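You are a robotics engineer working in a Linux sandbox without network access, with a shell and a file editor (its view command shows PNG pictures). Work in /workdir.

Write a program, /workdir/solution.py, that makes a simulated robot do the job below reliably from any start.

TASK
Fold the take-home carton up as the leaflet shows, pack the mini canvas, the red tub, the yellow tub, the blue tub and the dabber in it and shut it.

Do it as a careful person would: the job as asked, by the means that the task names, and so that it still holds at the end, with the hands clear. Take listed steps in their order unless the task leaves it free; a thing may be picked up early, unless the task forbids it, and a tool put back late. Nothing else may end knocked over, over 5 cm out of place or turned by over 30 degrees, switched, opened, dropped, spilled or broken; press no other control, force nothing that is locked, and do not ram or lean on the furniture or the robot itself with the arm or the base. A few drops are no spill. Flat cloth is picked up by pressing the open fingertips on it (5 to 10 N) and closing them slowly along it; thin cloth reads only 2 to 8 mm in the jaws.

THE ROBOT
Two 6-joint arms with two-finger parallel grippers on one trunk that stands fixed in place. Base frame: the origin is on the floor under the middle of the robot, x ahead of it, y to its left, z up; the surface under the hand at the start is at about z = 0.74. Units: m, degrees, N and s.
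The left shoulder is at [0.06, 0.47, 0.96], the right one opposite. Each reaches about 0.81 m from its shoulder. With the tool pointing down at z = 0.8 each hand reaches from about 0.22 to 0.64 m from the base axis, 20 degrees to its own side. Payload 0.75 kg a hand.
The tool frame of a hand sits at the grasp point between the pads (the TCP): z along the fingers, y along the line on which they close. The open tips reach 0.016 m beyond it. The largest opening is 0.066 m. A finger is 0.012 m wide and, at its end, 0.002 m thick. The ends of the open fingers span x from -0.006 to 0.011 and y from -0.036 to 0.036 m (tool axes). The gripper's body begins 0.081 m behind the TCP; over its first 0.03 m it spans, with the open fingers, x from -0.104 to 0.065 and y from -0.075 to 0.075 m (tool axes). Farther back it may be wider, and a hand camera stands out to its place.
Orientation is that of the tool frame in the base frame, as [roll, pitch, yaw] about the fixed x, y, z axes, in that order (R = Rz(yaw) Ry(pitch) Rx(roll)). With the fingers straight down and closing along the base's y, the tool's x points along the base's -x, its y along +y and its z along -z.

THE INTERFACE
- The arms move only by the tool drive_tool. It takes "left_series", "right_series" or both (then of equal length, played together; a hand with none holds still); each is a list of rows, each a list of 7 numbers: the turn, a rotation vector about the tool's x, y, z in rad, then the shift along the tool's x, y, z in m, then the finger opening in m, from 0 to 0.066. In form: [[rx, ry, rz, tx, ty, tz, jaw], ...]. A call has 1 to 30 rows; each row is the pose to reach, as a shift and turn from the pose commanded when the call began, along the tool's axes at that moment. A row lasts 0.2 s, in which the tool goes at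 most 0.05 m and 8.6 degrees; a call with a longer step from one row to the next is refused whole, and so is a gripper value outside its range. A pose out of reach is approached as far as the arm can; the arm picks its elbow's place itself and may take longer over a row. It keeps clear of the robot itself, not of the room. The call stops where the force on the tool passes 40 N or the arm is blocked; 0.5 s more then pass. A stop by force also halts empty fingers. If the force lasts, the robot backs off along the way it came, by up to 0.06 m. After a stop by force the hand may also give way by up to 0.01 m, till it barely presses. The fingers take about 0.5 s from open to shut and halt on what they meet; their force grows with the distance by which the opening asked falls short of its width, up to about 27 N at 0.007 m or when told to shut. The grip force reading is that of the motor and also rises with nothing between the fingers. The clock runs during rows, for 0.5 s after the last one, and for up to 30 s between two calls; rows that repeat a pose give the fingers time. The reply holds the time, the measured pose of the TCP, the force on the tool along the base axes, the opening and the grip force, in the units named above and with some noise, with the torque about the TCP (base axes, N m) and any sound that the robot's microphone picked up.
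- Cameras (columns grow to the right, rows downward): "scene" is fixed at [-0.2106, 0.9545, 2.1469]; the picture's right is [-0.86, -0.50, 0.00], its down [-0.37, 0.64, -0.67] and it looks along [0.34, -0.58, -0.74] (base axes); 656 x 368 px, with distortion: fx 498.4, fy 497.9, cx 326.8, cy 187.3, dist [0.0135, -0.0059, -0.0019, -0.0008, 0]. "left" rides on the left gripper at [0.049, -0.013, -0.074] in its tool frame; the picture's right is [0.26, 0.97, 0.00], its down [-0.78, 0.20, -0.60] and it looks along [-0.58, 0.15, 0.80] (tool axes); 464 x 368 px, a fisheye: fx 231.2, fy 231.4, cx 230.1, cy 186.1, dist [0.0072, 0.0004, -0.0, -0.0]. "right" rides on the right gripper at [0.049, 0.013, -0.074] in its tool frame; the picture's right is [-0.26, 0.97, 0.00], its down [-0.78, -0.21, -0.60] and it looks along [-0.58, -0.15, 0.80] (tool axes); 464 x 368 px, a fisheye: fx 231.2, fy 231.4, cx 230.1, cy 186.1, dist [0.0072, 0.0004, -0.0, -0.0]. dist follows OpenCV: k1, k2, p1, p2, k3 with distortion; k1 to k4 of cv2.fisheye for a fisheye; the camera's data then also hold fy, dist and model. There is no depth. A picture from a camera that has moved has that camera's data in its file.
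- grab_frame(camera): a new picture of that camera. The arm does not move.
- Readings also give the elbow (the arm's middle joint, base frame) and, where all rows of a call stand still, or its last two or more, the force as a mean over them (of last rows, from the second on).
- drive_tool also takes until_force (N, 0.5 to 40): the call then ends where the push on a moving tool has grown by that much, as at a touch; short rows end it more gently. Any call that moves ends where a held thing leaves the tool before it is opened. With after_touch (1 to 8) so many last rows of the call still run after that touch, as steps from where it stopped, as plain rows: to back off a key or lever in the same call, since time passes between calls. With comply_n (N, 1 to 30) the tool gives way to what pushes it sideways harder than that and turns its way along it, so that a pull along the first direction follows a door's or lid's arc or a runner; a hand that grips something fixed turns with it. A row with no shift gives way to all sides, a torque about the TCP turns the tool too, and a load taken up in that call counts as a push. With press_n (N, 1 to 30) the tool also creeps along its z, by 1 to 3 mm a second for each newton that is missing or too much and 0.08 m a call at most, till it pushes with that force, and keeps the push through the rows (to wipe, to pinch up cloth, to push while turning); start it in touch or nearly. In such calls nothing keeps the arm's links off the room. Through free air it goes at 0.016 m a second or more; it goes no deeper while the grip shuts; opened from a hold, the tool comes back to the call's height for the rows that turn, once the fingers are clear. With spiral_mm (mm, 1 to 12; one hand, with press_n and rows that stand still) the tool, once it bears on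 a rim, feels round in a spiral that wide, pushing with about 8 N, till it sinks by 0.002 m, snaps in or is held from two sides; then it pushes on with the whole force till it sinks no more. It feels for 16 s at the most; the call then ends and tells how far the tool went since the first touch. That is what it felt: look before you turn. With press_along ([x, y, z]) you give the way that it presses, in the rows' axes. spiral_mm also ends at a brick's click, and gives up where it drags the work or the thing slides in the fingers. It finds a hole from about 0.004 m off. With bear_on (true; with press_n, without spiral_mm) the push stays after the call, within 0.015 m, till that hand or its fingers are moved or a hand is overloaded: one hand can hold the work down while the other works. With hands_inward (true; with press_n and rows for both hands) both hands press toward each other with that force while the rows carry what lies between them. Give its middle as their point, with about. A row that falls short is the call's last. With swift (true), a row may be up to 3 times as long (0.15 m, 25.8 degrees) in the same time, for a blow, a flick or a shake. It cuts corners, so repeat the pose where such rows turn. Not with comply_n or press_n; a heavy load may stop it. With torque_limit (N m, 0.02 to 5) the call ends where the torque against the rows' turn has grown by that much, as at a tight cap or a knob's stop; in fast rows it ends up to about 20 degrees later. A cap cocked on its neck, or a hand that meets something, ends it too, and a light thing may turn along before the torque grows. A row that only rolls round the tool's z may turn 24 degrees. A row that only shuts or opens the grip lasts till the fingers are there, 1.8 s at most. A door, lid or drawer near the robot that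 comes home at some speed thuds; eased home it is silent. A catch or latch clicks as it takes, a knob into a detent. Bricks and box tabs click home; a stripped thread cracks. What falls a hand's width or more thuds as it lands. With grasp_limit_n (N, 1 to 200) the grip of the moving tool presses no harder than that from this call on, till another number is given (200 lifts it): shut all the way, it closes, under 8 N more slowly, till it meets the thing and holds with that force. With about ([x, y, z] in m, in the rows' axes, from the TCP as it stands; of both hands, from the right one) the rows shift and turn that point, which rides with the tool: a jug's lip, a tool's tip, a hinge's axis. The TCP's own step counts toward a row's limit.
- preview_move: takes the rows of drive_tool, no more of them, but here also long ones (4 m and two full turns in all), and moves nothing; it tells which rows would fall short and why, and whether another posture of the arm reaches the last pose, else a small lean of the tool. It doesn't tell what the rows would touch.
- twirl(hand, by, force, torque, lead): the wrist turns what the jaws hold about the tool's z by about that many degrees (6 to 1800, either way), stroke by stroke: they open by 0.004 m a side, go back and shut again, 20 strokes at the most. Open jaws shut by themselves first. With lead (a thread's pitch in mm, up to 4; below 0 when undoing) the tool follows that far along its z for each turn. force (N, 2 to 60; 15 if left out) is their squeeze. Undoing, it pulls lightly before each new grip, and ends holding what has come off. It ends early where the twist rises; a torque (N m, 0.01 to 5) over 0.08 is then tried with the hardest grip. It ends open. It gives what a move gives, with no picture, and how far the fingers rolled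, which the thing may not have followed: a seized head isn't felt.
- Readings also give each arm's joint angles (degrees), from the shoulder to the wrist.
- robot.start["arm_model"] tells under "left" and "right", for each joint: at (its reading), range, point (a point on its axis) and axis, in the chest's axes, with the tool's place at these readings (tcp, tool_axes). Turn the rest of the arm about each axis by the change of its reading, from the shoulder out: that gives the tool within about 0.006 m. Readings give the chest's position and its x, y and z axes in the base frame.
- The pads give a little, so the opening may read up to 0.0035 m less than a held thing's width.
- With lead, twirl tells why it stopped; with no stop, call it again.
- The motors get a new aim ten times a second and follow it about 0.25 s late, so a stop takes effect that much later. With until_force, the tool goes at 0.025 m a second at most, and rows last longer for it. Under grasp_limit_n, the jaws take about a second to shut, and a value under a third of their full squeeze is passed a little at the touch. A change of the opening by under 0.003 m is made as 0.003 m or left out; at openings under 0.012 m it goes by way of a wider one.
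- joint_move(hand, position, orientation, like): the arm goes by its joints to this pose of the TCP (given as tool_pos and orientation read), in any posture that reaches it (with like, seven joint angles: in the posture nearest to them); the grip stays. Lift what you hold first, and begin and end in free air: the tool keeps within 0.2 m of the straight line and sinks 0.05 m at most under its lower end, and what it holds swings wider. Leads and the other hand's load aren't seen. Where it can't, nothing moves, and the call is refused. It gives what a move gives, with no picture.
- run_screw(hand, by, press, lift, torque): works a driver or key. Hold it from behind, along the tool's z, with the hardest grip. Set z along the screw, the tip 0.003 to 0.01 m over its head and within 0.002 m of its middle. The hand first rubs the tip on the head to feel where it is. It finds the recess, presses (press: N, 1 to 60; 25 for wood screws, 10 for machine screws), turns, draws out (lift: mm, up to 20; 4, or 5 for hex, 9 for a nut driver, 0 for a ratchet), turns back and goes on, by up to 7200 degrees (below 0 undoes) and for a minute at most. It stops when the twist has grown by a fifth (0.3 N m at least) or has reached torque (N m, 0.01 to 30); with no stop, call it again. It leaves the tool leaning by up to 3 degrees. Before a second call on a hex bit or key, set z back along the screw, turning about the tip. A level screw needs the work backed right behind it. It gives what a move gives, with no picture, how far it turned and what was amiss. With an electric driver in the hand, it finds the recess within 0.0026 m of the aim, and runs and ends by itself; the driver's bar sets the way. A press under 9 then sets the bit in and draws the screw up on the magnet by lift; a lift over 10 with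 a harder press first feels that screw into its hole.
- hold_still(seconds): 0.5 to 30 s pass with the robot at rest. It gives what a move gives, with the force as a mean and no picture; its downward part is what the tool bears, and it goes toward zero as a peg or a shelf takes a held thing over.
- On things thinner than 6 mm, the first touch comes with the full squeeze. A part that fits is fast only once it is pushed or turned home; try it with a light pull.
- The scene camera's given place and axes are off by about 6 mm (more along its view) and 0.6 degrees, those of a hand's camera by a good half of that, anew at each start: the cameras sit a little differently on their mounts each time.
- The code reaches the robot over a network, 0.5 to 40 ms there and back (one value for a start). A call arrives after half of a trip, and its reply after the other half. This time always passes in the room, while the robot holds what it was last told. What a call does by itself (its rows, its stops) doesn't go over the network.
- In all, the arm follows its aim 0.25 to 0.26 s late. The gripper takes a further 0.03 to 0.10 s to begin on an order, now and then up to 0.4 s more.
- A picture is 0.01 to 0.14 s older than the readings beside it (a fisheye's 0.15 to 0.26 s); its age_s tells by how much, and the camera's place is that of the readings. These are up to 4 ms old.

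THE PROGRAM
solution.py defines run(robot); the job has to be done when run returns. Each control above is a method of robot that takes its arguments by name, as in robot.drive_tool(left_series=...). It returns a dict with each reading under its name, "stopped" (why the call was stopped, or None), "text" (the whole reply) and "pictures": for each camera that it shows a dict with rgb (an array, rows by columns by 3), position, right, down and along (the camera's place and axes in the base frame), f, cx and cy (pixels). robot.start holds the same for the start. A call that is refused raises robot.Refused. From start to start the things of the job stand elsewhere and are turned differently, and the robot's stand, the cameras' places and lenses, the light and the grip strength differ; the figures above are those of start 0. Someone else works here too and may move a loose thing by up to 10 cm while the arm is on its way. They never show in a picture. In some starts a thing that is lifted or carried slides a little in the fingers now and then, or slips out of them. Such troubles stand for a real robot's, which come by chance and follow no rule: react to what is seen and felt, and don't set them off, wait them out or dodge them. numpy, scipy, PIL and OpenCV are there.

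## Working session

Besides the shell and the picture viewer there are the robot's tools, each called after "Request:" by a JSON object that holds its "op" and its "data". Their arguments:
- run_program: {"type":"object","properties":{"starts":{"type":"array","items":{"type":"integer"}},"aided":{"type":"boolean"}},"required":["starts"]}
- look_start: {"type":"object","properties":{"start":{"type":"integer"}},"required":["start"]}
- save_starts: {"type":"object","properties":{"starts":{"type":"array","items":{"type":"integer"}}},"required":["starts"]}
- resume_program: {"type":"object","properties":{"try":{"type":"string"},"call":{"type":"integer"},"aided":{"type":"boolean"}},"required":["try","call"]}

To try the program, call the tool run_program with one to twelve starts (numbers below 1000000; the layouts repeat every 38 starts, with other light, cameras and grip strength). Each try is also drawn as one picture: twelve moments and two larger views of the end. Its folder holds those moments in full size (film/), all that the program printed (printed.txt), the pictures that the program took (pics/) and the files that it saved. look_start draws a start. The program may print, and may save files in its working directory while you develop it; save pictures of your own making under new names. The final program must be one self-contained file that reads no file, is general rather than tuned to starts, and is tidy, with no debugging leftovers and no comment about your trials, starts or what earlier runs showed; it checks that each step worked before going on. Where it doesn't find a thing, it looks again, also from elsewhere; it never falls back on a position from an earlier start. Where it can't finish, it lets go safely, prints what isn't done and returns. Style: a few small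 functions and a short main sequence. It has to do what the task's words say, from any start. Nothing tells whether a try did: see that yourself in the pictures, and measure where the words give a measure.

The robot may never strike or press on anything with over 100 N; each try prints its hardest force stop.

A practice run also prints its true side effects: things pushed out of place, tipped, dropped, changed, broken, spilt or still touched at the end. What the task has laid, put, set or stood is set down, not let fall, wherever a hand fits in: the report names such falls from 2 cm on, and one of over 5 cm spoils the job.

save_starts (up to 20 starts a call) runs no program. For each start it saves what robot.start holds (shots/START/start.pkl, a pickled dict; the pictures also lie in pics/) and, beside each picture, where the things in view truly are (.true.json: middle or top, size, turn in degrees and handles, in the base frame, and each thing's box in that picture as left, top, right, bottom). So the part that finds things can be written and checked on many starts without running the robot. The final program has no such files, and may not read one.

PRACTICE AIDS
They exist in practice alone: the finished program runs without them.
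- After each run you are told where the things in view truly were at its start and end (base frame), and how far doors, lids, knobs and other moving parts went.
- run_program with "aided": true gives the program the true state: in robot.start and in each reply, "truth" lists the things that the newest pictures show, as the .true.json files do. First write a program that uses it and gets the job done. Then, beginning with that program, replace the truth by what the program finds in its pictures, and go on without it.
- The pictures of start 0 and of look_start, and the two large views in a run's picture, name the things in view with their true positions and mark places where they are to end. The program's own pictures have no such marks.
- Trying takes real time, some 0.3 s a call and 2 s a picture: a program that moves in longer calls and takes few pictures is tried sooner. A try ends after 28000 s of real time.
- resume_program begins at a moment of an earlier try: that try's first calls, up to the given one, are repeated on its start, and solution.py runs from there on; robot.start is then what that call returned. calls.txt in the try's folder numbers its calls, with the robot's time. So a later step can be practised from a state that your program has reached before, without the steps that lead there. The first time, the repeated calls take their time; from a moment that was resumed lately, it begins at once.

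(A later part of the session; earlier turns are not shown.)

```bash
cd /workdir; cat dev/track0.py dev/rig1.py dev/lab1.py
```

```text
NAMES = list(PANELS)
HINGES = NAMES[1:]
def _lineage(n): return [] if n == 'base' else _lineage(PANELS[n][0]) + [n]
MOVED_BY = np.array([[j in _lineage(n) for j in HINGES] for n in NAMES])
def _edges(step=0.005):
    """Points along the panels' borders: panel, place, outward normal, and the panel creased on there (or -1)."""
    out = []
    for i, n in enumerate(NAMES):
        for o in [PANELS[n][3]] + ([s[::-1] for s in SLOTS] if n == 'base' else []):
            for a, b in zip(o, np.roll(o, -1, 0)):
                L = np.linalg.norm(b - a); m = np.array([(b - a)[1], -(b - a)[0]]) / L; k = round(L / step)
                for t in (np.arange(k) + .5) / max(k, 1):
                    p = a + (b - a) * t
                    near = [j for j, c in enumerate(NAMES) if j != i and inside(PANELS[c][3], (p + 0.0005 * m)[None])[0]]
                    if not near or near[0] > i:
                        out += [(i, (*p, z), (*m, 0), near[0] if near else -1) for z in (0, CARD)]
    return [np.array(c) for c in zip(*out)]
E_PANEL, E_POINT, E_OUT, E_CREASE = _edges()
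def _hull(o):
    v = o[ConvexHull(o).vertices]; d = np.roll(v, -1, 0) - v; m = np.c_[d[:, 1], -d[:, 0]] / np.linalg.norm(d, axis=1)[:, None]
    return m, (m * v).sum(1)
HULLS = [_hull(PANELS[n][3]) for n in NAMES]

def panel_hits(F, eye, points):
    """For each panel, where the line of sight to each point meets it (1 is at the point), or inf."""
    out = np.full((len(NAMES), len(points)), np.inf)
    for i, (m, c) in enumerate(HULLS):
        I = inv(F[i]); e = apply(I, eye); d = apply(I, points) - e
        for z in (0.0003, CARD - 0.0003):
            t = (z - e[2]) / np.where(abs(d[:, 2]) < 1e-9, 1e-9, d[:, 2])
            ok = (((e[:2] + d[:, :2] * t[:, None]) @ m.T - c).max(1) < -0.0003) & (t > 0)
            out[i] = np.minimum(out[i], np.where(ok, t, np.inf))
    return out

def turned(T, w, d):
    return pose(Rot.from_rotvec(w).as_matrix() @ T[:3, :3], T[:3, 3] + d)

class Belief:
    """A Kalman filter over the carton's pose, its crease angles and the errors of both arms."""
    CARTON, ANGLES, ARM = slice(0, 6), slice(6, 20), {'left': slice(20, 29), 'right': slice(29, 38)}
    def __init__(s, C):
        s.C0 = C; s.x = np.zeros(38)
        arm = [*np.radians([.5, .6, .8, 2, 2, 2]), .002, .002, .002]
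        s.P = np.diag(np.array([.002, .002, .05, .015, .015, .0002] + [.003] * 14 + arm * 2) ** 2)
    def carton(s, x=None):
        x = s.x if x is None else x; return turned(s.C0, x[:3], x[3:6])
    def angles(s): return dict(zip(HINGES, np.degrees(s.x[s.ANGLES])))
    def frames(s, x=None):
        x = s.x if x is None else x; F = fold(dict(zip(HINGES, np.degrees(x[s.ANGLES])))); C = s.carton(x)
        return np.array([C @ F[n] for n in NAMES])
    def reset(s, i, value, sd):
        s.x[i] = value; s.P[i, :] = s.P[:, i] = 0; s.P[i, i] = sd ** 2
    def expect(s, name, deg, sd): s.reset(6 + HINGES.index(name), np.radians(deg), np.radians(sd))
    def loosen(s, part, sd): s.P[part, part] += np.diag(np.square(sd))
    def shaken(s, shift, turn, tilt=0.):
        """The carton may have slid, turned and tipped by about this much (m, degrees)."""
        s.C0 = s.carton(); s.x[:6] = 0
        s.loosen(s.CARTON, [*np.radians([tilt, tilt, turn]), shift, shift, np.radians(tilt) * .08])
    def level(s):
        C = s.carton(); s.C0 = pose(rot(Z, np.degrees(np.arctan2(C[1, 0], C[0, 0]))), [*C[:2, 3], TABLE_Z]); s.x[:6] = 0
        for i, sd in ((0, .002), (1, .002), (5, .0002)): s.reset(i, 0, sd)
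    @staticmethod
    def arm_jacobian(h, q):
        T, P, A = chain(h, q)
        return np.block([[A.T, np.zeros((3, 3))], [np.cross(A, T[:3, 3] - P).T, np.eye(3)]])
    def true_tool(s, h, T, q, x=None, sign=1):
        e = sign * s.arm_jacobian(h, q) @ (s.x if x is None else x)[s.ARM[h]]; return turned(T, e[:3], e[3:])

    def sight(s, cam, h, T, q, mount, x):
        """The edges in view: pixel, normal, kind, and the normal shift's derivative by the state."""
        F = s.frames(x); tool = s.true_tool(h, T, q, x); eye = tool @ mount
        R = F[E_PANEL, :3, :3]; top = E_POINT[:, 2] > 0; crease = E_CREASE >= 0
        bend = np.where(crease, x[5 + E_CREASE], 0)
        local = E_POINT - E_OUT * (top * np.tan(np.clip(bend, 0, 2.1) / 2) * CARD / 2)[:, None]
        p = np.einsum('nij,nj->ni', R, local) + F[E_PANEL, :3, 3]; m = np.einsum('nij,nj->ni', R, E_OUT)
        up = R[:, :, 2] * np.where(top, 1, -1)[:, None]; v = eye[:3, 3] - p; far = np.linalg.norm(v, axis=1)
        face, cut = (up * v).sum(1) / far > 0.05, (m * v).sum(1) / far > 0.05
        uv = cam.project(p, eye); H, W = cam.rgb.shape[:2]
        k = np.flatnonzero((face | cut & ~crease) & (uv > 3).all(1) & (uv < [W - 4, H - 4]).all(1) & (p[:, 2] > TABLE_Z - .02))
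        hits = panel_hits(F, eye[:3, 3], p[k]); col = np.arange(len(k))
        hits[E_PANEL[k], col] = np.inf; hits[np.where(crease[k], E_CREASE[k], E_PANEL[k]), col] = np.inf
        first = hits.min(0); keep = first > 1 - 0.0005 / far[k]; k = k[keep]; backed = np.isfinite(first[keep])
        p, uv, face, cut, crease = p[k], uv[k], face[k], cut[k], crease[k]
        D = np.stack([(cam.project(p + 1e-4 * e, eye) - uv) / 1e-4 for e in np.eye(3)], -1)
        t = np.einsum('nij,nj->ni', D, np.cross(up[k], m[k])); size = np.linalg.norm(t, axis=1); t /= size[:, None]
        n = np.c_[t[:, 1], -t[:, 0]]; g = np.einsum('ni,nij->nj', n, D)
        flip = np.sign((g * np.where(face[:, None], m[k], up[k])).sum(1))[:, None]; n, g = n * flip, g * flip
        kind = np.where(crease, np.where(abs(bend[k]) < .45, 3, 2), np.where(face, np.where(cut | ~backed, 0, 2), 1))
        band = np.where(cut, abs((g * up[k]).sum(1)) * CARD, 0)
        J = np.zeros((len(k), 38)); J[:, :3] = np.cross(p - F[0, :3, 3], g); J[:, 3:6] = g
        for j, name in enumerate(HINGES):
            J[:, 6 + j] = MOVED_BY[E_PANEL[k], j] * (np.cross(p - apply(F[j + 1], PANELS[name][1]), g) @ (F[j + 1, :3, :3] @ PANELS[name][2]))
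        J[:, s.ARM[h]] = -np.c_[np.cross(p - tool[:3, 3], g), g] @ s.arm_jacobian(h, q)
        weight = np.clip(size * 0.005 / 4, 0, 1) * np.where((kind == 1) & (band < 2.5), 0, 1) * np.array([1, .5, .5, .25])[kind]
        k2 = weight > 0
        return uv[k2], n[k2], kind[k2], J[k2], weight[k2], E_PANEL[k][k2]

    @staticmethod
    def profiles(grey, blind, uv, n, kind, reach):
        """How strongly the picture shows each edge at each shift along its normal."""
        d = np.arange(-reach - 2, reach + 2.1, 0.5 if reach < 8 else 1.); step = round(1 / (d[1] - d[0]))
        def sample(img, side, border):
            w = (uv[:, None] + n[:, None] * d[None, :, None] + side * n[:, None, ::-1] * [1, -1]).astype(np.float32)
            return cv2.remap(img, w[..., 0], w[..., 1], cv2.INTER_LINEAR, borderValue=border)
        g = sum(sample(grey, a, 0) for a in (-2, 0, 2)) / 3; a = 2 * step; mid = g[:, a:-a]
        fall = g[:, step:-3 * step] - g[:, 3 * step:-step]
        e = np.choose(kind[:, None], [fall, -fall, 1.5 * abs(fall), 3 * (np.minimum(g[:, :-2 * a], g[:, 2 * a:]) - mid)])
        hidden = sample(blind, 0, 1)[:, a:-a] > 0
        return d[a:-a], np.where(hidden, 0, np.clip(e, 0, None)), hidden[:, hidden.shape[1] // 2]

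    def update(s, pic, h, T, q, mount):
        """Fits the model to a hand camera's picture. Returns the share of edges found, for each panel and in all."""
        cam = Cam(pic); view = (cam, h, T, q, mount)
        light = np.percentile(cam.rgb[..., 0], 90)
        blind = cv2.dilate(cv2.morphologyEx((cam.rgb.max(2) < 0.36 * light).astype(np.uint8), cv2.MORPH_OPEN, np.ones((6, 6))), np.ones((7, 7))).astype(np.float32)
        log = np.log(cam.rgb[..., 0].astype(np.float32) + 0.25 * light)
        x = s.x.copy(); info = np.linalg.inv(s.P); P = s.P
        for round_, keep in enumerate((1, .6, .35, .2, .12, .07, .04, 0, 0)):
            uv, n, kind, J, weight, panel = s.sight(*view, x)
            if len(uv) < 15: return {}, 0.
            sd = np.clip(keep * np.sqrt(((J @ s.P) * J).sum(1)), 0, 20) + 0.8
            reach = int(min(40, 2.5 * np.percentile(sd, 90)))
            d, e, hidden = s.profiles(cv2.GaussianBlur(log, (0, 0), 0.6 + reach / 25), blind, uv, n, kind, reach)
            peak = (e >= np.roll(e, 1, 1)) & (e > np.roll(e, -1, 1)); peak[:, [0, -1]] = False
            like = peak * np.clip((e - 0.012) / 0.08, 0, 1) * (1 + e)
            lo, hi = np.roll(e, 1, 1), np.roll(e, -1, 1)
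            at = d + (d[1] - d[0]) * np.clip((hi - lo) / (2 * (2 * e - lo - hi) + 1e-6), -.5, .5)
            dx = np.zeros(38)
            for _ in range(4):
                w = like * np.exp(-0.5 * ((at - (J @ dx)[:, None]) / sd[:, None]) ** 2)
                total = w.sum(1); r = (w * at).sum(1) / (total + 1e-9)
                w = weight * ~hidden * total / (total + 0.15) / (2 * sd) ** 2
                A = J.T @ (J * w[:, None]) + info
                dx = np.linalg.solve(A, J.T @ (w * r) - info @ (x - s.x))
            x += dx
        found = (total > 0.2) * weight * ~hidden; seen = weight * ~hidden * (kind < 2)
        share = {n: ((found * (kind < 2))[panel == i].sum(), seen[panel == i].sum()) for i, n in enumerate(NAMES)}
        s.debug = (uv, n, kind, hidden, total, r)
        s.fit = x, np.linalg.inv(A)
        return share, (found * (kind < 2)).sum() / (seen.sum() + 5)
    def accept(s): s.x, s.P = s.fit[0], (s.fit[1] + s.fit[1].T) / 2
def finger_outline(gap):
    pts, tan = [], []
    for s in (-1, 1):
        d = np.linspace(2, 50, 20); pts.append(np.c_[-1.18 - .346 * d, s * (gap * 500 + .03 + .092 * d), 16 - d]); tan.append(np.tile([-.346 * s, .092, -s], (20, 1)))
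        k = np.linspace(.2, .8, 6); pts.append(np.c_[-1.18 + 9.75 * k, s * (gap * 500 + .03) + 0 * k, 16 + 0 * k]); tan.append(np.tile([-s, 0, 0], (6, 1)))
        d = np.linspace(2, 35, 20); pts.append(np.c_[8.57 + .209 * d, s * (gap * 500 + 2.2 + .406 * d), 16 - d]); tan.append(np.tile([-.209 * s, -.406, s], (20, 1)))
    return np.vstack(pts) / 1000, np.vstack(tan)
def fit_mount(c, M0, gap):
    p, t3 = finger_outline(gap); x = np.zeros(6); prior = np.array([.0035] * 3 + [.005] * 3)
    M = lambda x: pose(Rot.from_rotvec(x[3:]).as_matrix() @ M0[:3, :3], M0[:3, 3] + x[:3])
    for W in [25, 15, 8, 4, 3, 2]:
        uv = c.project(p, M(x)); t = c.project(p + t3 * 1e-4, M(x)) - uv; t /= np.linalg.norm(t, axis=1)[:, None]; n = -np.c_[t[:, 1], -t[:, 0]]
        g = cv2.GaussianBlur(np.minimum(c.rgb.max(2), 255 if W < 5 else 110).astype(np.float32), (0, 0), 0.7)
        s = np.arange(-W - 1, W + 1.01, .5); q = (uv[:, None] + n[:, None] * s[None, :, None]).astype(np.float32)
        pr = cv2.remap(g, q[..., 0], q[..., 1], cv2.INTER_LINEAR); e0 = np.clip(pr[:, 2:] - pr[:, :-2], 0, None); e = e0 * (pr[:, 1:-1] < 170); s = s[1:-1]
        j = (e * np.exp(-.5 * (s / W) ** 2)).argmax(1); w = (e0 * (abs(np.arange(len(s)) - j[:, None]) <= 3)) ** 2
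        tgt = uv + n * ((w * s).sum(1) / (w.sum(1) + 1e-9))[:, None]; ok = e.max(1) > 5
        f = lambda x: ((c.project(p, M(x)) - tgt) * n).sum(1)
        for _ in range(6):
            r = f(x); J = np.stack([(f(x + 1e-5 * e) - r) / 1e-5 for e in np.eye(6)], 1)
            sg = max(.5, W / 4); w = ok / (1 + (r / sg) ** 2) / sg ** 2
            x = x - np.linalg.solve(J.T @ (J * w[:, None]) + np.diag(prior ** -2), J.T @ (w * r) + x / prior ** 2)
    return M(x)

STIFFNESS = np.radians([58, 175, 150, 60, 37, 10])
FRICTION = np.array([.2, .85, .5, .6, .35, .75])
SAG = np.array([0, -.25, .1, 0, 0, 0])
OPEN = 0.066

def between(A, B, t):
    return turned(A, turn_between(A, B) * t, (B - A)[:3, 3] * t)

class Arm:
    """One arm's readings and commands."""
    def __init__(s, name, reply):
        s.name = name; s.take(reply)
        s.command = s.goal = s.read; s.aimed = s.q; s.slack = np.zeros(6); s.trim = np.zeros(6)
        s.jaw = OPEN; s.push = np.zeros(3)
    def take(s, r):
        h = s.name
        s.read = pose(Rot.from_euler('xyz', r[h + '_orientation'], degrees=True).as_matrix(), r[h + '_tool_pos'])
        s.q = joints_of(h, r); s.force = np.array(r[h + '_wrist_force']); s.gap = r[h + '_finger_gap']; s.grip = r[h + '_grasp_force']
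    def order(s, T, push):
        """The pose to command so that the soft arm comes to T while it pushes with this force."""
        q = solve(s.name, T, s.aimed)[0]
        s.slack = np.clip(s.slack + (q - s.aimed) / 0.3, -1, 1); s.aimed = q; s.goal = T; s.push = push
        J = Belief.arm_jacobian(s.name, q)[:, :6]
        e = J @ np.radians(s.slack * FRICTION + SAG + s.trim + J[3:].T @ push / STIFFNESS)
        return turned(T, e[:3], e[3:])

class Rig:
    def __init__(s, robot):
        s.robot = robot; s.arm = {h: Arm(h, robot.start) for h in HANDS}; s.last = robot.start; s.belief = None
        s.mount = {}
        for h, a in s.arm.items():
            cam = Cam(robot.start['pictures'][h]); s.mount[h] = fit_mount(cam, inv(a.read) @ cam.T, a.gap)
    def take(s, reply):
        s.last = reply
        for h, a in s.arm.items():
            q, F = a.q, a.force; a.take(reply); moved = abs(a.q - q).max(); load = np.linalg.norm(a.force - F) * (moved > 0.15)
            sd = np.radians(abs(a.q - q) * .006 + np.array([.05, .05, .07, .2, .2, .2]) * (min(moved / 3, 1) + load / 15))
            if s.belief: s.belief.loosen(Belief.ARM[h], [*sd, *[min(moved, 30) * 2e-5] * 3])
    def tool(s, h): return s.belief.true_tool(h, s.arm[h].read, s.arm[h].q)
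    def wanted(s, h): return s.belief.true_tool(h, s.arm[h].goal, s.arm[h].aimed)
    def as_read(s, h, T, like):
        return s.belief.true_tool(h, T, solve(h, T, like)[0], sign=-1)
    def drive(s, plans, step=0.03, turn=7., **options):
        """plans: for each hand a list of (true pose, opening, push), of equal lengths; passes through them in even rows."""
        knots = {h: [(s.arm[h].goal, s.arm[h].jaw, s.arm[h].push)] + [(s.as_read(h, T, s.arm[h].aimed), j, np.array(f, float)) for T, j, f in P] for h, P in plans.items()}
        rows = {h: [] for h in plans}
        for k in range(len(next(iter(plans.values())))):
            ends = {h: P[k:k + 2] for h, P in knots.items()}
            n = max(max(np.linalg.norm((b[0] - a[0])[:3, 3]) / step, np.degrees(np.linalg.norm(turn_between(a[0], b[0]))) / turn) for a, b in ends.values())
            n = max(1, int(np.ceil(n)))
            for t in np.arange(1, n + 1) / n:
                for h, (a, b) in ends.items():
                    rows[h].append((s.arm[h].order(between(a[0], b[0], t), a[2] + (b[2] - a[2]) * t), a[1] + (b[1] - a[1]) * t))
        return s.send(rows, **options)
    def send(s, rows, **options):
        limit = 3 if options.get('swift') else 1; even = {h: [] for h in rows}
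        for k in range(len(next(iter(rows.values())))):
            ends = {h: (r[k - 1][0] if k else s.arm[h].command, *r[k]) for h, r in rows.items()}
            n = int(max(max(np.linalg.norm((b - a)[:3, 3]) / .049, np.linalg.norm(turn_between(a, b)) / .148) for a, b, _ in ends.values()) / limit) + 1
            for h, (a, b, jaw) in ends.items(): even[h] += [(between(a, b, (i + 1) / n), jaw) for i in range(n)]
        for k in range(0, len(next(iter(even.values()))), 30):
            series = {}
            for h, r in even.items():
                a = s.arm[h]; local = [(inv(a.command) @ T, jaw) for T, jaw in r[k:k + 30]]
                series[h + '_series'] = [[float(v) for v in (*Rot.from_matrix(D[:3, :3]).as_rotvec(), *D[:3, 3], np.clip(jaw, 0, OPEN))] for D, jaw in local]
                a.command, a.jaw = r[k:k + 30][-1]
            s.take(s.robot.drive_tool(**series, **options))
            if s.last['stopped'] or 'out of reach' in s.last['text']:
                for h in rows:
                    a = s.arm[h]; a.command = a.goal = a.read; a.aimed = a.q; a.slack[:] = a.trim[:] = 0; a.push = np.zeros(3)
                return False
        return True
    def go(s, h, T=None, jaw=None, push=(0, 0, 0), **options):
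        return s.drive({h: [(s.wanted(h) if T is None else T, s.arm[h].jaw if jaw is None else jaw, push)]}, **options)
    def swing(s, goals, jaws=None):
        """A quick move through free air, turning as the joints would."""
        plans = {}
        ends = {h: (s.wanted(h), T, s.arm[h].aimed, solve(h, T, s.arm[h].aimed)[0]) for h, T in goals.items()}
        n = int(max(max(abs(q1 - q0).max() / 16, np.linalg.norm((B - A)[:3, 3]) / .06, np.linalg.norm(turn_between(A, B)) / .26) for A, B, q0, q1 in ends.values())) + 1
        for h, (A, B, q0, q1) in ends.items():
            s.arm[h].trim[:] = 0; jaw = (jaws or {}).get(h, s.arm[h].jaw)
            plans[h] = [(pose((chain(h, q0 + (q1 - q0) * t)[0] if t < 1 else B)[:3, :3], (A + (B - A) * t)[:3, 3]), jaw, (0, 0, 0)) for t in np.arange(1, n + 1) / n]
        return s.drive(plans, step=.1, turn=22, swift=True)
    def settle(s, goals, within=0.001, tries=2):
        """Brings hands that are in free air exactly to these poses."""
        for _ in range(tries):
            plans = {}
            for h, T in goals.items():
                a = s.arm[h]; now = s.tool(h)
                if np.linalg.norm(apply(T, TIP) - apply(now, TIP)) < within and np.linalg.norm(turn_between(now, T)) < 15 * within: continue
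                J = Belief.arm_jacobian(h, a.q)[:, :6] * np.array([.1, .1, .1, 1, 1, 1])[:, None]
                short = np.degrees(np.linalg.solve(J.T @ J + 1e-4 * np.eye(6), J.T @ np.r_[.1 * turn_between(a.read, a.goal), (a.goal - a.read)[:3, 3]]))
                a.trim += np.clip(short, -2, 2); a.aimed = a.aimed - short; plans[h] = [(T, a.jaw, a.push)]
            if not plans: return
            s.drive(plans)
    def look(s, h):
        time.sleep(0.25)
        reply = s.robot.grab_frame(camera=h); pic = reply['pictures'][h]; a = s.arm[h]
        if h + '_tool_pos' in reply: s.take(reply)
        share, found = s.belief.update(pic, h, a.read, a.q, s.mount[h])
        if found > 0.5: s.belief.accept()
        return pic, share, found

TIP = np.array([0.0037, 0, 0.016])
def tip(side=0, gap=0.): return TIP + [0, side * gap / 2, 0]
import builtins, pickle
np.set_printoptions(suppress=True,linewidth=200)
SIM=globals().get('SIM')
if not SIM:
    _LOG=open('log.txt','w')
    def print(*a): builtins.print(*a,file=_LOG); _LOG.flush()
NICE={'left side':'sideL','right side':'sideR','left front ear':'fearL','right front ear':'fearR','left back ear':'bearL','right back ear':'bearR','front wall':'front','wall top':'top','inner wall':'inner','back wall':'back','lid':'lid','lid flap':'flap','left lid wing':'wingL','right lid wing':'wingR'}
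class Lab(Rig):
    def __init__(s,robot):
        s.truth={}; s.log=[]; s.moves=[]; s.fresh=set(); super().__init__(robot); s.note(robot.start)
        t=s.truth['carton']; s.belief=Belief(pose(rot(Z,t['yaw']),[*t['centre'][:2],TABLE_Z])); s.aid()
    def note(s,r):
        if r.get('truth'): s.fresh=set()
        for t in r.get('truth') or []:
            n=t['name'].replace('take-home ','').replace('carton ',''); n=NICE.get(n,n); s.truth[n]=t; s.fresh.add(n)
    def take(s,r):
        super().take(r); s.note(r)
        extra=[l for l in r['text'].split('\n') if l and not l.startswith(('left_','right_','clock','chest','stops so far','left joints','right joints'))]
        if extra or r['stopped']: print('   !!',r['stopped'],[e[:200] for e in extra])
    def aid(s,sd=1.):
        """Takes the carton's place and angles from the truth."""
        B=s.belief
        if 'carton' in s.fresh:
            t=s.truth['carton']; B.C0=pose(rot(Z,t['yaw']),[*t['centre'][:2],TABLE_Z]); k=np.radians(t['tilt']+.15)
            for i,d in enumerate([k,k,.006,.0005,.0005,k*.08]): B.reset(i,0,d)
        for n in HINGES:
            if n in s.fresh: B.expect(n,s.truth[n]['now'],sd)
    def see(s,h,tag='',aid=True):
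        if aid and not SIM: s.note(s.robot.grab_frame(camera=h)) if False else None
        if aid: s.aid()
        before=pickle.dumps(s.belief); pic,share,found=s.look(h); a=s.arm[h]
        if aid and found>.5: pass
        if not SIM: s.log.append(dict(tag=tag,cam=h,pic=pic,read=a.read,q=a.q,mount=s.mount[h],truth={n:s.truth[n] for n in s.fresh},belief=before,n=s.robot.n)); pickle.dump(s.log,open('log.pkl','wb'))
        J=Belief.arm_jacobian(h,a.q); e=J@s.belief.x[Belief.ARM[h]]
        msg=f' see {h} {tag} {found:.2f} err {np.degrees(e[:3]).round(1)} {(e[3:]*1000).round(1)}'
        if SIM: msg+=f' off by {((apply(inv(s.belief.carton())@s.tool(h),TIP)-apply(inv(SIM.body("base"))@SIM.body(h),TIP))*1000).round(1)}'
        print(msg)
    def snap(s,cam,tag=''):
        r=s.robot.grab_frame(camera=cam); s.note(r)
        if not SIM: s.log.append(dict(tag=tag,cam=cam,pic=r['pictures'][cam])); pickle.dump(s.log,open('log.pkl','wb'))
    def state(s,tag,*hands,view=None):
        t=s.truth['carton']; C=pose(rot(Z,t['yaw']),[*t['centre'][:2],TABLE_Z]); out=f"#{s.robot.n} {tag} t={s.last['clock']:.1f}"
        for h in hands:
            a=s.arm[h]; out+=f" | {h[0]} {(apply(inv(C)@s.tool(h),TIP)*1000).round(0)} e{(C[:3,:3].T@(a.read-a.goal)[:3,3]*1000).round(0)} F{(C[:3,:3].T@a.force).round(0)} gap {a.gap*1000:.1f}/{a.grip:.0f}"
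        out+=' | '+' '.join(f"{n}={s.truth[n]['now']:.0f}" for n in HINGES if n in s.fresh and abs(s.truth[n]['now'])>1.6)+f" | {t['centre']} {t['yaw']} {t['tilt']}"
        print(out.replace('. ',' ').replace('.]',']').replace('  ',' ').replace('[ ','['))
        if SIM:
            print('      ',SIM.touch(),*[f'q{h[0]}{s.arm[h].q.round(0).astype(int).tolist()}' for h in hands if abs(s.arm[h].q[4])<15 or s.arm[h].q[1]>64 or abs(s.arm[h].q[[3,5]]).max()>165],SIM.hits or ''); SIM.hits={}
            if view is not False: SIM.view(**{**VIEW,**(view or {})},tag=tag)
VIEW=dict(az=-100,el=15,width=.45)
class Counted:
    """Counts calls and keeps the rig's state before each, for resuming."""
    def __init__(s,robot,n=0): s._r=robot; s.n=n; s.start=robot.start; s.Refused=robot.Refused; s.rig=None; s.states={}
    def keep(s):
        if s.rig: s.states[s.n]=pickle.dumps(_plain(s.rig))
    def save(s): pickle.dump(s.states,open('states.pkl','wb'))
    def __getattr__(s,name):
        def call(**kw):
            s.n+=1; return getattr(s._r,name)(**kw)
        return call
def _plain(g):
    d={k:v for k,v in g.__dict__.items() if k not in('robot','log','arm','belief','last')}
    d['last']={k:v for k,v in g.last.items() if k!='pictures'}; d['arm']={h:a.__dict__ for h,a in g.arm.items()}
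    d['belief']={k:v for k,v in g.belief.__dict__.items() if k not in('debug','fit')}
    return d
Belief.__reduce__=lambda s:(dict,([(k,v) for k,v in s.__dict__.items() if k not in('debug','fit')],))
def _revive(cls,d): o=cls.__new__(cls); o.__dict__.update(d); return o
def mark(g,tag):
    g.robot.keep(); print(f'== mark {g.robot.n} {tag}')
    if not SIM: g.robot.save()
def run(robot):
    st=globals().get('RESUME'); r=Counted(robot,st[0] if st else 0)
    if st and st[1]:
        d=pickle.loads(st[1]); g=_revive(Lab,d); g.arm={h:_revive(Arm,a) for h,a in d['arm'].items()}; g.belief=_revive(Belief,d['belief']); g.robot=r; g.log=[]
    elif st:
        g=Lab.__new__(Lab); g.truth={}; g.log=[]; g.fresh=set(); g.robot=r; g.arm={h:Arm(h,robot.start) for h in HANDS}; g.last=robot.start; g.mount={h:np.array(m) for h,m in st[2].items()}
        g.note(r.grab_frame(camera='scene')); g.belief=Belief(np.eye(4)); g.aid()
    else: g=Lab(r)
    r.rig=g
    try: main(g)
    except Exception:
        import traceback; print(traceback.format_exc())
    mark(g,'end'); return g
```

```bash
cd /workdir; cat dev/p1.py dev/p2.py dev/f3.py; cat sim/go.py
```

```text
def crease(g,name,along):
    """Frame on the crease, on the parent's inner face: x outward, z up from the parent."""
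    parent,h,a,_=PANELS[name]; o=np.cross(Z,a)
    return g.belief.frames()[NAMES.index(parent)]@pose(np.column_stack([o,np.cross(Z,o),Z]),h+abs(a)*along+[0,0,CARD/2])
def fork(H,side,tilt,inner,gap,lean=0.):
    """Hand astride a crease: the inner fingertip at (x, z) mm; side is the outer finger's side; tilt tips the hand inward."""
    R=rot(Y,-tilt)@rot(X,lean)@aim(-Z,side*X)
    low=np.array([.0037-.0049*np.sign(R[2,0])*(abs(lean)>3),-side*gap/2,.016])
    return H@pose(R,np.array([inner[0],0,inner[1]])/1000-R@low)
def best_side(h,f): return min((1,-1),key=lambda s:abs(solve(h,f(s))[0][[3,5]]).max())
def up(T,d): return pose(T[:3,:3],T[:3,3]+[0,0,d/1000])
def other(h): return 'left' if h=='right' else 'right'
def hook(H,side,tilt,at,gap,lean=0.,along=0.):
    """Hand astride a crease, placed by the inner edge of its outer fingertip at (x, z) mm."""
    R=rot(Y,-tilt)@rot(X,lean)@aim(-Z,side*X)
    low=np.array([.0037-.0049*np.sign(R[2,0])*(abs(lean)>3),side*gap/2,.016])
    return H@pose(R,np.array([at[0],along,at[1]])/1000-R@low)
def show(g,tag,*a,**k): g.state(tag,*a,**k)
def two_handed(g,n,h,v,L,lean,hlean,tilt=-12,N=25,S=14,d=62,hv=20,top=175,first=True):
    """lean: the tool points this far toward +v"""
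    k=other(h); H=crease(g,n,v/1000); sy=np.sign(H[:3,1]@g.belief.carton()[:3,1]); lean*=sy; hlean*=sy; hv*=sy
    sd=best_side(h,lambda s:hook(H,s,tilt,(L,0),OPEN,lean)); hs=best_side(k,lambda s:hook(H,s,0,(-d,0),0,hlean))
    hold=lambda z:hook(H,hs,0,(-d,z),0,hlean,hv); P=lambda at,gap=OPEN,t=tilt:hook(H,sd,t,at,gap,lean)
    W=lambda fx,fz:H[:3,:3]@[fx,0,fz]
    g.swing({h:P((L+8,60)),k:hold(60)},{h:OPEN,k:0}); g.see(h); g.see(k); H=crease(g,n,v/1000)
    G={h:P((L+6,5)),k:hold(8)}; g.drive({a:[(T,g.arm[a].jaw,(0,0,0))] for a,T in G.items()}); g.settle(G); g.see(h); g.see(k); H=crease(g,n,v/1000); show(g,'hover',h,k)
    def step(seq,**kw): return g.drive({h:[(T,j,W(*f)) for T,j,f in seq],k:[(hold(0),0,W(-f[0],-N)) for T,j,f in seq]},**kw)
    step([(P((L+5,-2)),OPEN,(0,-3))]); show(g,'down',h,k)
    if first:
        step([(P((L,-2)),OPEN,(-S/2,-2)),(P((L,-2)),OPEN,(-S,0))]); show(g,'edge',h,k)
        for A in((4,8),(14,20),(28,36)):
            step([(P((L*cosd(a),L*sind(a)-2)),OPEN,(-S*cosd(a)-7*sind(a)*min(1,a/8),-S*sind(a)+7*cosd(a)*min(1,a/8))) for a in A]); show(g,f'lift {A[-1]}',h,k)
        step([(P((L+6,8)),OPEN,(0,0)),(P((L+6,-1)),OPEN,(0,-1))]); g.see(h); g.see(k); H=crease(g,n,v/1000); show(g,'set',h,k)
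    a0=g.belief.angles()[n]
    if a0<6: return
    e=min(10,L*sind(a0)); seq=[]
    for a in [a0,*np.arange(15*(a0//15+1),top+15,15)]:
        a=min(a,top); b=min(a,90+tilt); at=np.array([L*cosd(a)-e*cosd(a if a>b else 90+tilt)+3*sind(a),L*sind(a)-e*sind(a if a>b else 90+tilt)-1.4-3*cosd(a)])
        gap=np.interp(a,[45,90],[OPEN,.025]); r=np.interp(a,[30,70,110,150],[10,3,-2,0]); f=8*min(1,(a-a0)/10)
        seq.append((a,(P(at,gap,np.interp(a,[90,150],[tilt,0])),gap,(-r*cosd(a)-f*sind(a),-r*sind(a)+f*cosd(a)))))
    for i in range(0,len(seq),3):
        step([x[1] for x in seq[i:i+3]]); show(g,f'push {seq[i:i+3][-1][0]:.0f}',h,k)
    step([(P((-15,60),.025),.025,(0,0)),(P((20,75),.025),.025,(0,0))]); g.go(k,hold(10)); g.see(h); show(g,'free',h,k)
def pry(g,h,n,v,L,lean=0,N=20,S=14,top=50,d=9,pre=-3.0,log=True,look=False):
    """One hand: a fingertip on the parent, the other on the cut edge."""
    H=crease(g,n,v/1000); lean*=np.sign(H[:3,1]@(H[:3,3]-SHOULDER[h]))
    sd=best_side(h,lambda s:fork(H,s,20,(-d,0),OPEN,lean)); a=g.arm[h]
    F=lambda t,z,gap,dd=d:fork(H,sd,t,(-dd,z),gap,lean)
    g.swing({h:F(pre,45,OPEN)},{h:OPEN}); g.see(h,'high'); H=crease(g,n,v/1000)
    dd=(66-L)/2+3
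    T=F(pre,7,OPEN,dd); g.go(h,T); g.settle({h:T}); g.see(h,'low'); H=crease(g,n,v/1000)
    T=F(pre,5,OPEN,dd); g.settle({h:T},tries=1); g.state('hover',h)
    g.go(h,F(pre,0,OPEN,dd),push=(0,0,-6)); g.state('down',h)
    gap=(dd+L)/1000
    g.drive({h:[(F(pre+.4,0,OPEN,dd),OPEN,(0,0,-N))]*2}); g.state('pressed',h)
    if look: g.see(h,'pressed'); T=inv(g.belief.carton())@g.tool(h); print('  tips',(apply(T,tip(-sd,a.gap))*1000).round(1),(apply(T,tip(sd,a.gap))*1000).round(1))
    jaw=(L-3)/1000
    g.drive({h:[(F(pre+.4,0,gap,dd),jaw,(0,0,-N))]*2},grasp_limit_n=S); g.state('squeezed',h)
    gap=a.gap; dd=gap*1000-L
    for A in ((2,4),(7,10),(15,20),(27,34),(42,top)) if log else [(2,4,7,10,15,20,27,34,42,top)]:
        seq=[]
        for th in A:
            x,z=dd+L*cosd(th),L*sind(th); w=np.hypot(x,z)/1000
            seq.append((F(pre+.4+np.degrees(np.arctan2(z,x)),0,w,dd),jaw,(0,0,-N+min(th,7))))
        g.drive({h:seq}); g.state(f'roll {th}',h)
    g.go(h,F(20,4,OPEN,dd),OPEN,grasp_limit_n=200); g.state('free',h)
def squeeze(g,h,n,v,L,lean=0,top=140,log=True):
    H=crease(g,n,v/1000); lean*=np.sign(H[:3,1]@(H[:3,3]-SHOULDER[h])); a=g.arm[h]
    sd=best_side(h,lambda s:fork(H,s,20,(-5,0),OPEN,lean)); F=lambda t,at,gap:fork(H,sd,t,at,gap,lean)
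    T=F(0,(-8,8),OPEN); g.go(h,T,OPEN); g.settle({h:T},.002,1); g.see(h,'astride'); H=crease(g,n,v/1000); th=g.belief.angles()[n]
    gap=(L*cosd(th)+8)/1000; e=L*sind(th)
    g.go(h,F(0,(-4,0),gap),gap,(0,0,-6)); g.state('down',h)
    seq=[]
    for t in np.linspace(0,1,6)[1:]:
        w=L*cosd(th)*(1-t); phi=np.degrees(np.arctan2(e,w)); tau=(top-90)*min(1,t*1.2)*.5; r=L-np.hypot(e,w); A=phi+tau
        seq.append((F(tau,(r*cosd(A)-3,r*sind(A)-1),w/1000+.003),w/1000,(0,0,-6)))
    for tau in ((top-90)*.75,top-90): A=90+tau; seq.append((F(tau,(r*cosd(A)-2,r*sind(A)-2),.003),0,(0,0,-4)))
    for x in ([[x] for x in seq] if log else [seq]): g.drive({h:x}); g.state('squeeze',h)
    return H,sd,F,r
def main(g):
    n=OPT.get('n','sideL'); lean=OPT.get('lean',0); v=OPT.get('v',-30)
    pry(g,'right',n,v,48.5,lean,S=OPT.get('S',14),N=OPT.get('N',20),look=True)
    H,sd,F,r=squeeze(g,'right',n,v,48.5,lean)
    g.go('right',F(-10,(r*cosd(80)-3,r),.003),0); g.go('right',F(-10,(-12,r+10),.04),.04); g.state('free','right')
"""python3 sim/go.py file.py ['kw=..'] : runs main() of dev/file in the local model"""
import sys,time as _t; sys.path.insert(0,'/workdir/sim')
from sim import *
PARTS=('geo1','cam0','model0','kin0','track0','rig1')
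def load(files,**kw):
    ns={}; fold=kw.pop('fold',None); opts=kw.pop('opts',{})
    s=Sim(**kw)
    if fold: s.setfold(fold); s.wait(.1)
    s.start=s.reply(None); s.start['pictures']={h:s.picture(h) for h in HANDS}; ns['SIM']=s; ns['OPT']=opts
    for f in [*PARTS,'lab1',*files]:
        fn='/workdir/dev/'+f.replace('.py','')+'.py'; exec(compile(open(fn).read(),fn,'exec'),ns)
    class T:
        sleep=staticmethod(s.wait)
    ns['time']=T
    return s,ns
if __name__=='__main__':
    kw=eval('dict(%s)'%(sys.argv[2] if len(sys.argv)>2 else '')); cols=kw.pop('cols',4); t=_t.time()
    s,ns=load(sys.argv[1].split(','),**kw); ns['run'](s)
    if s.frames: s.sheet(cols)
    print('wall',round(_t.time()-t,1),'peak',round(s.peak))
```

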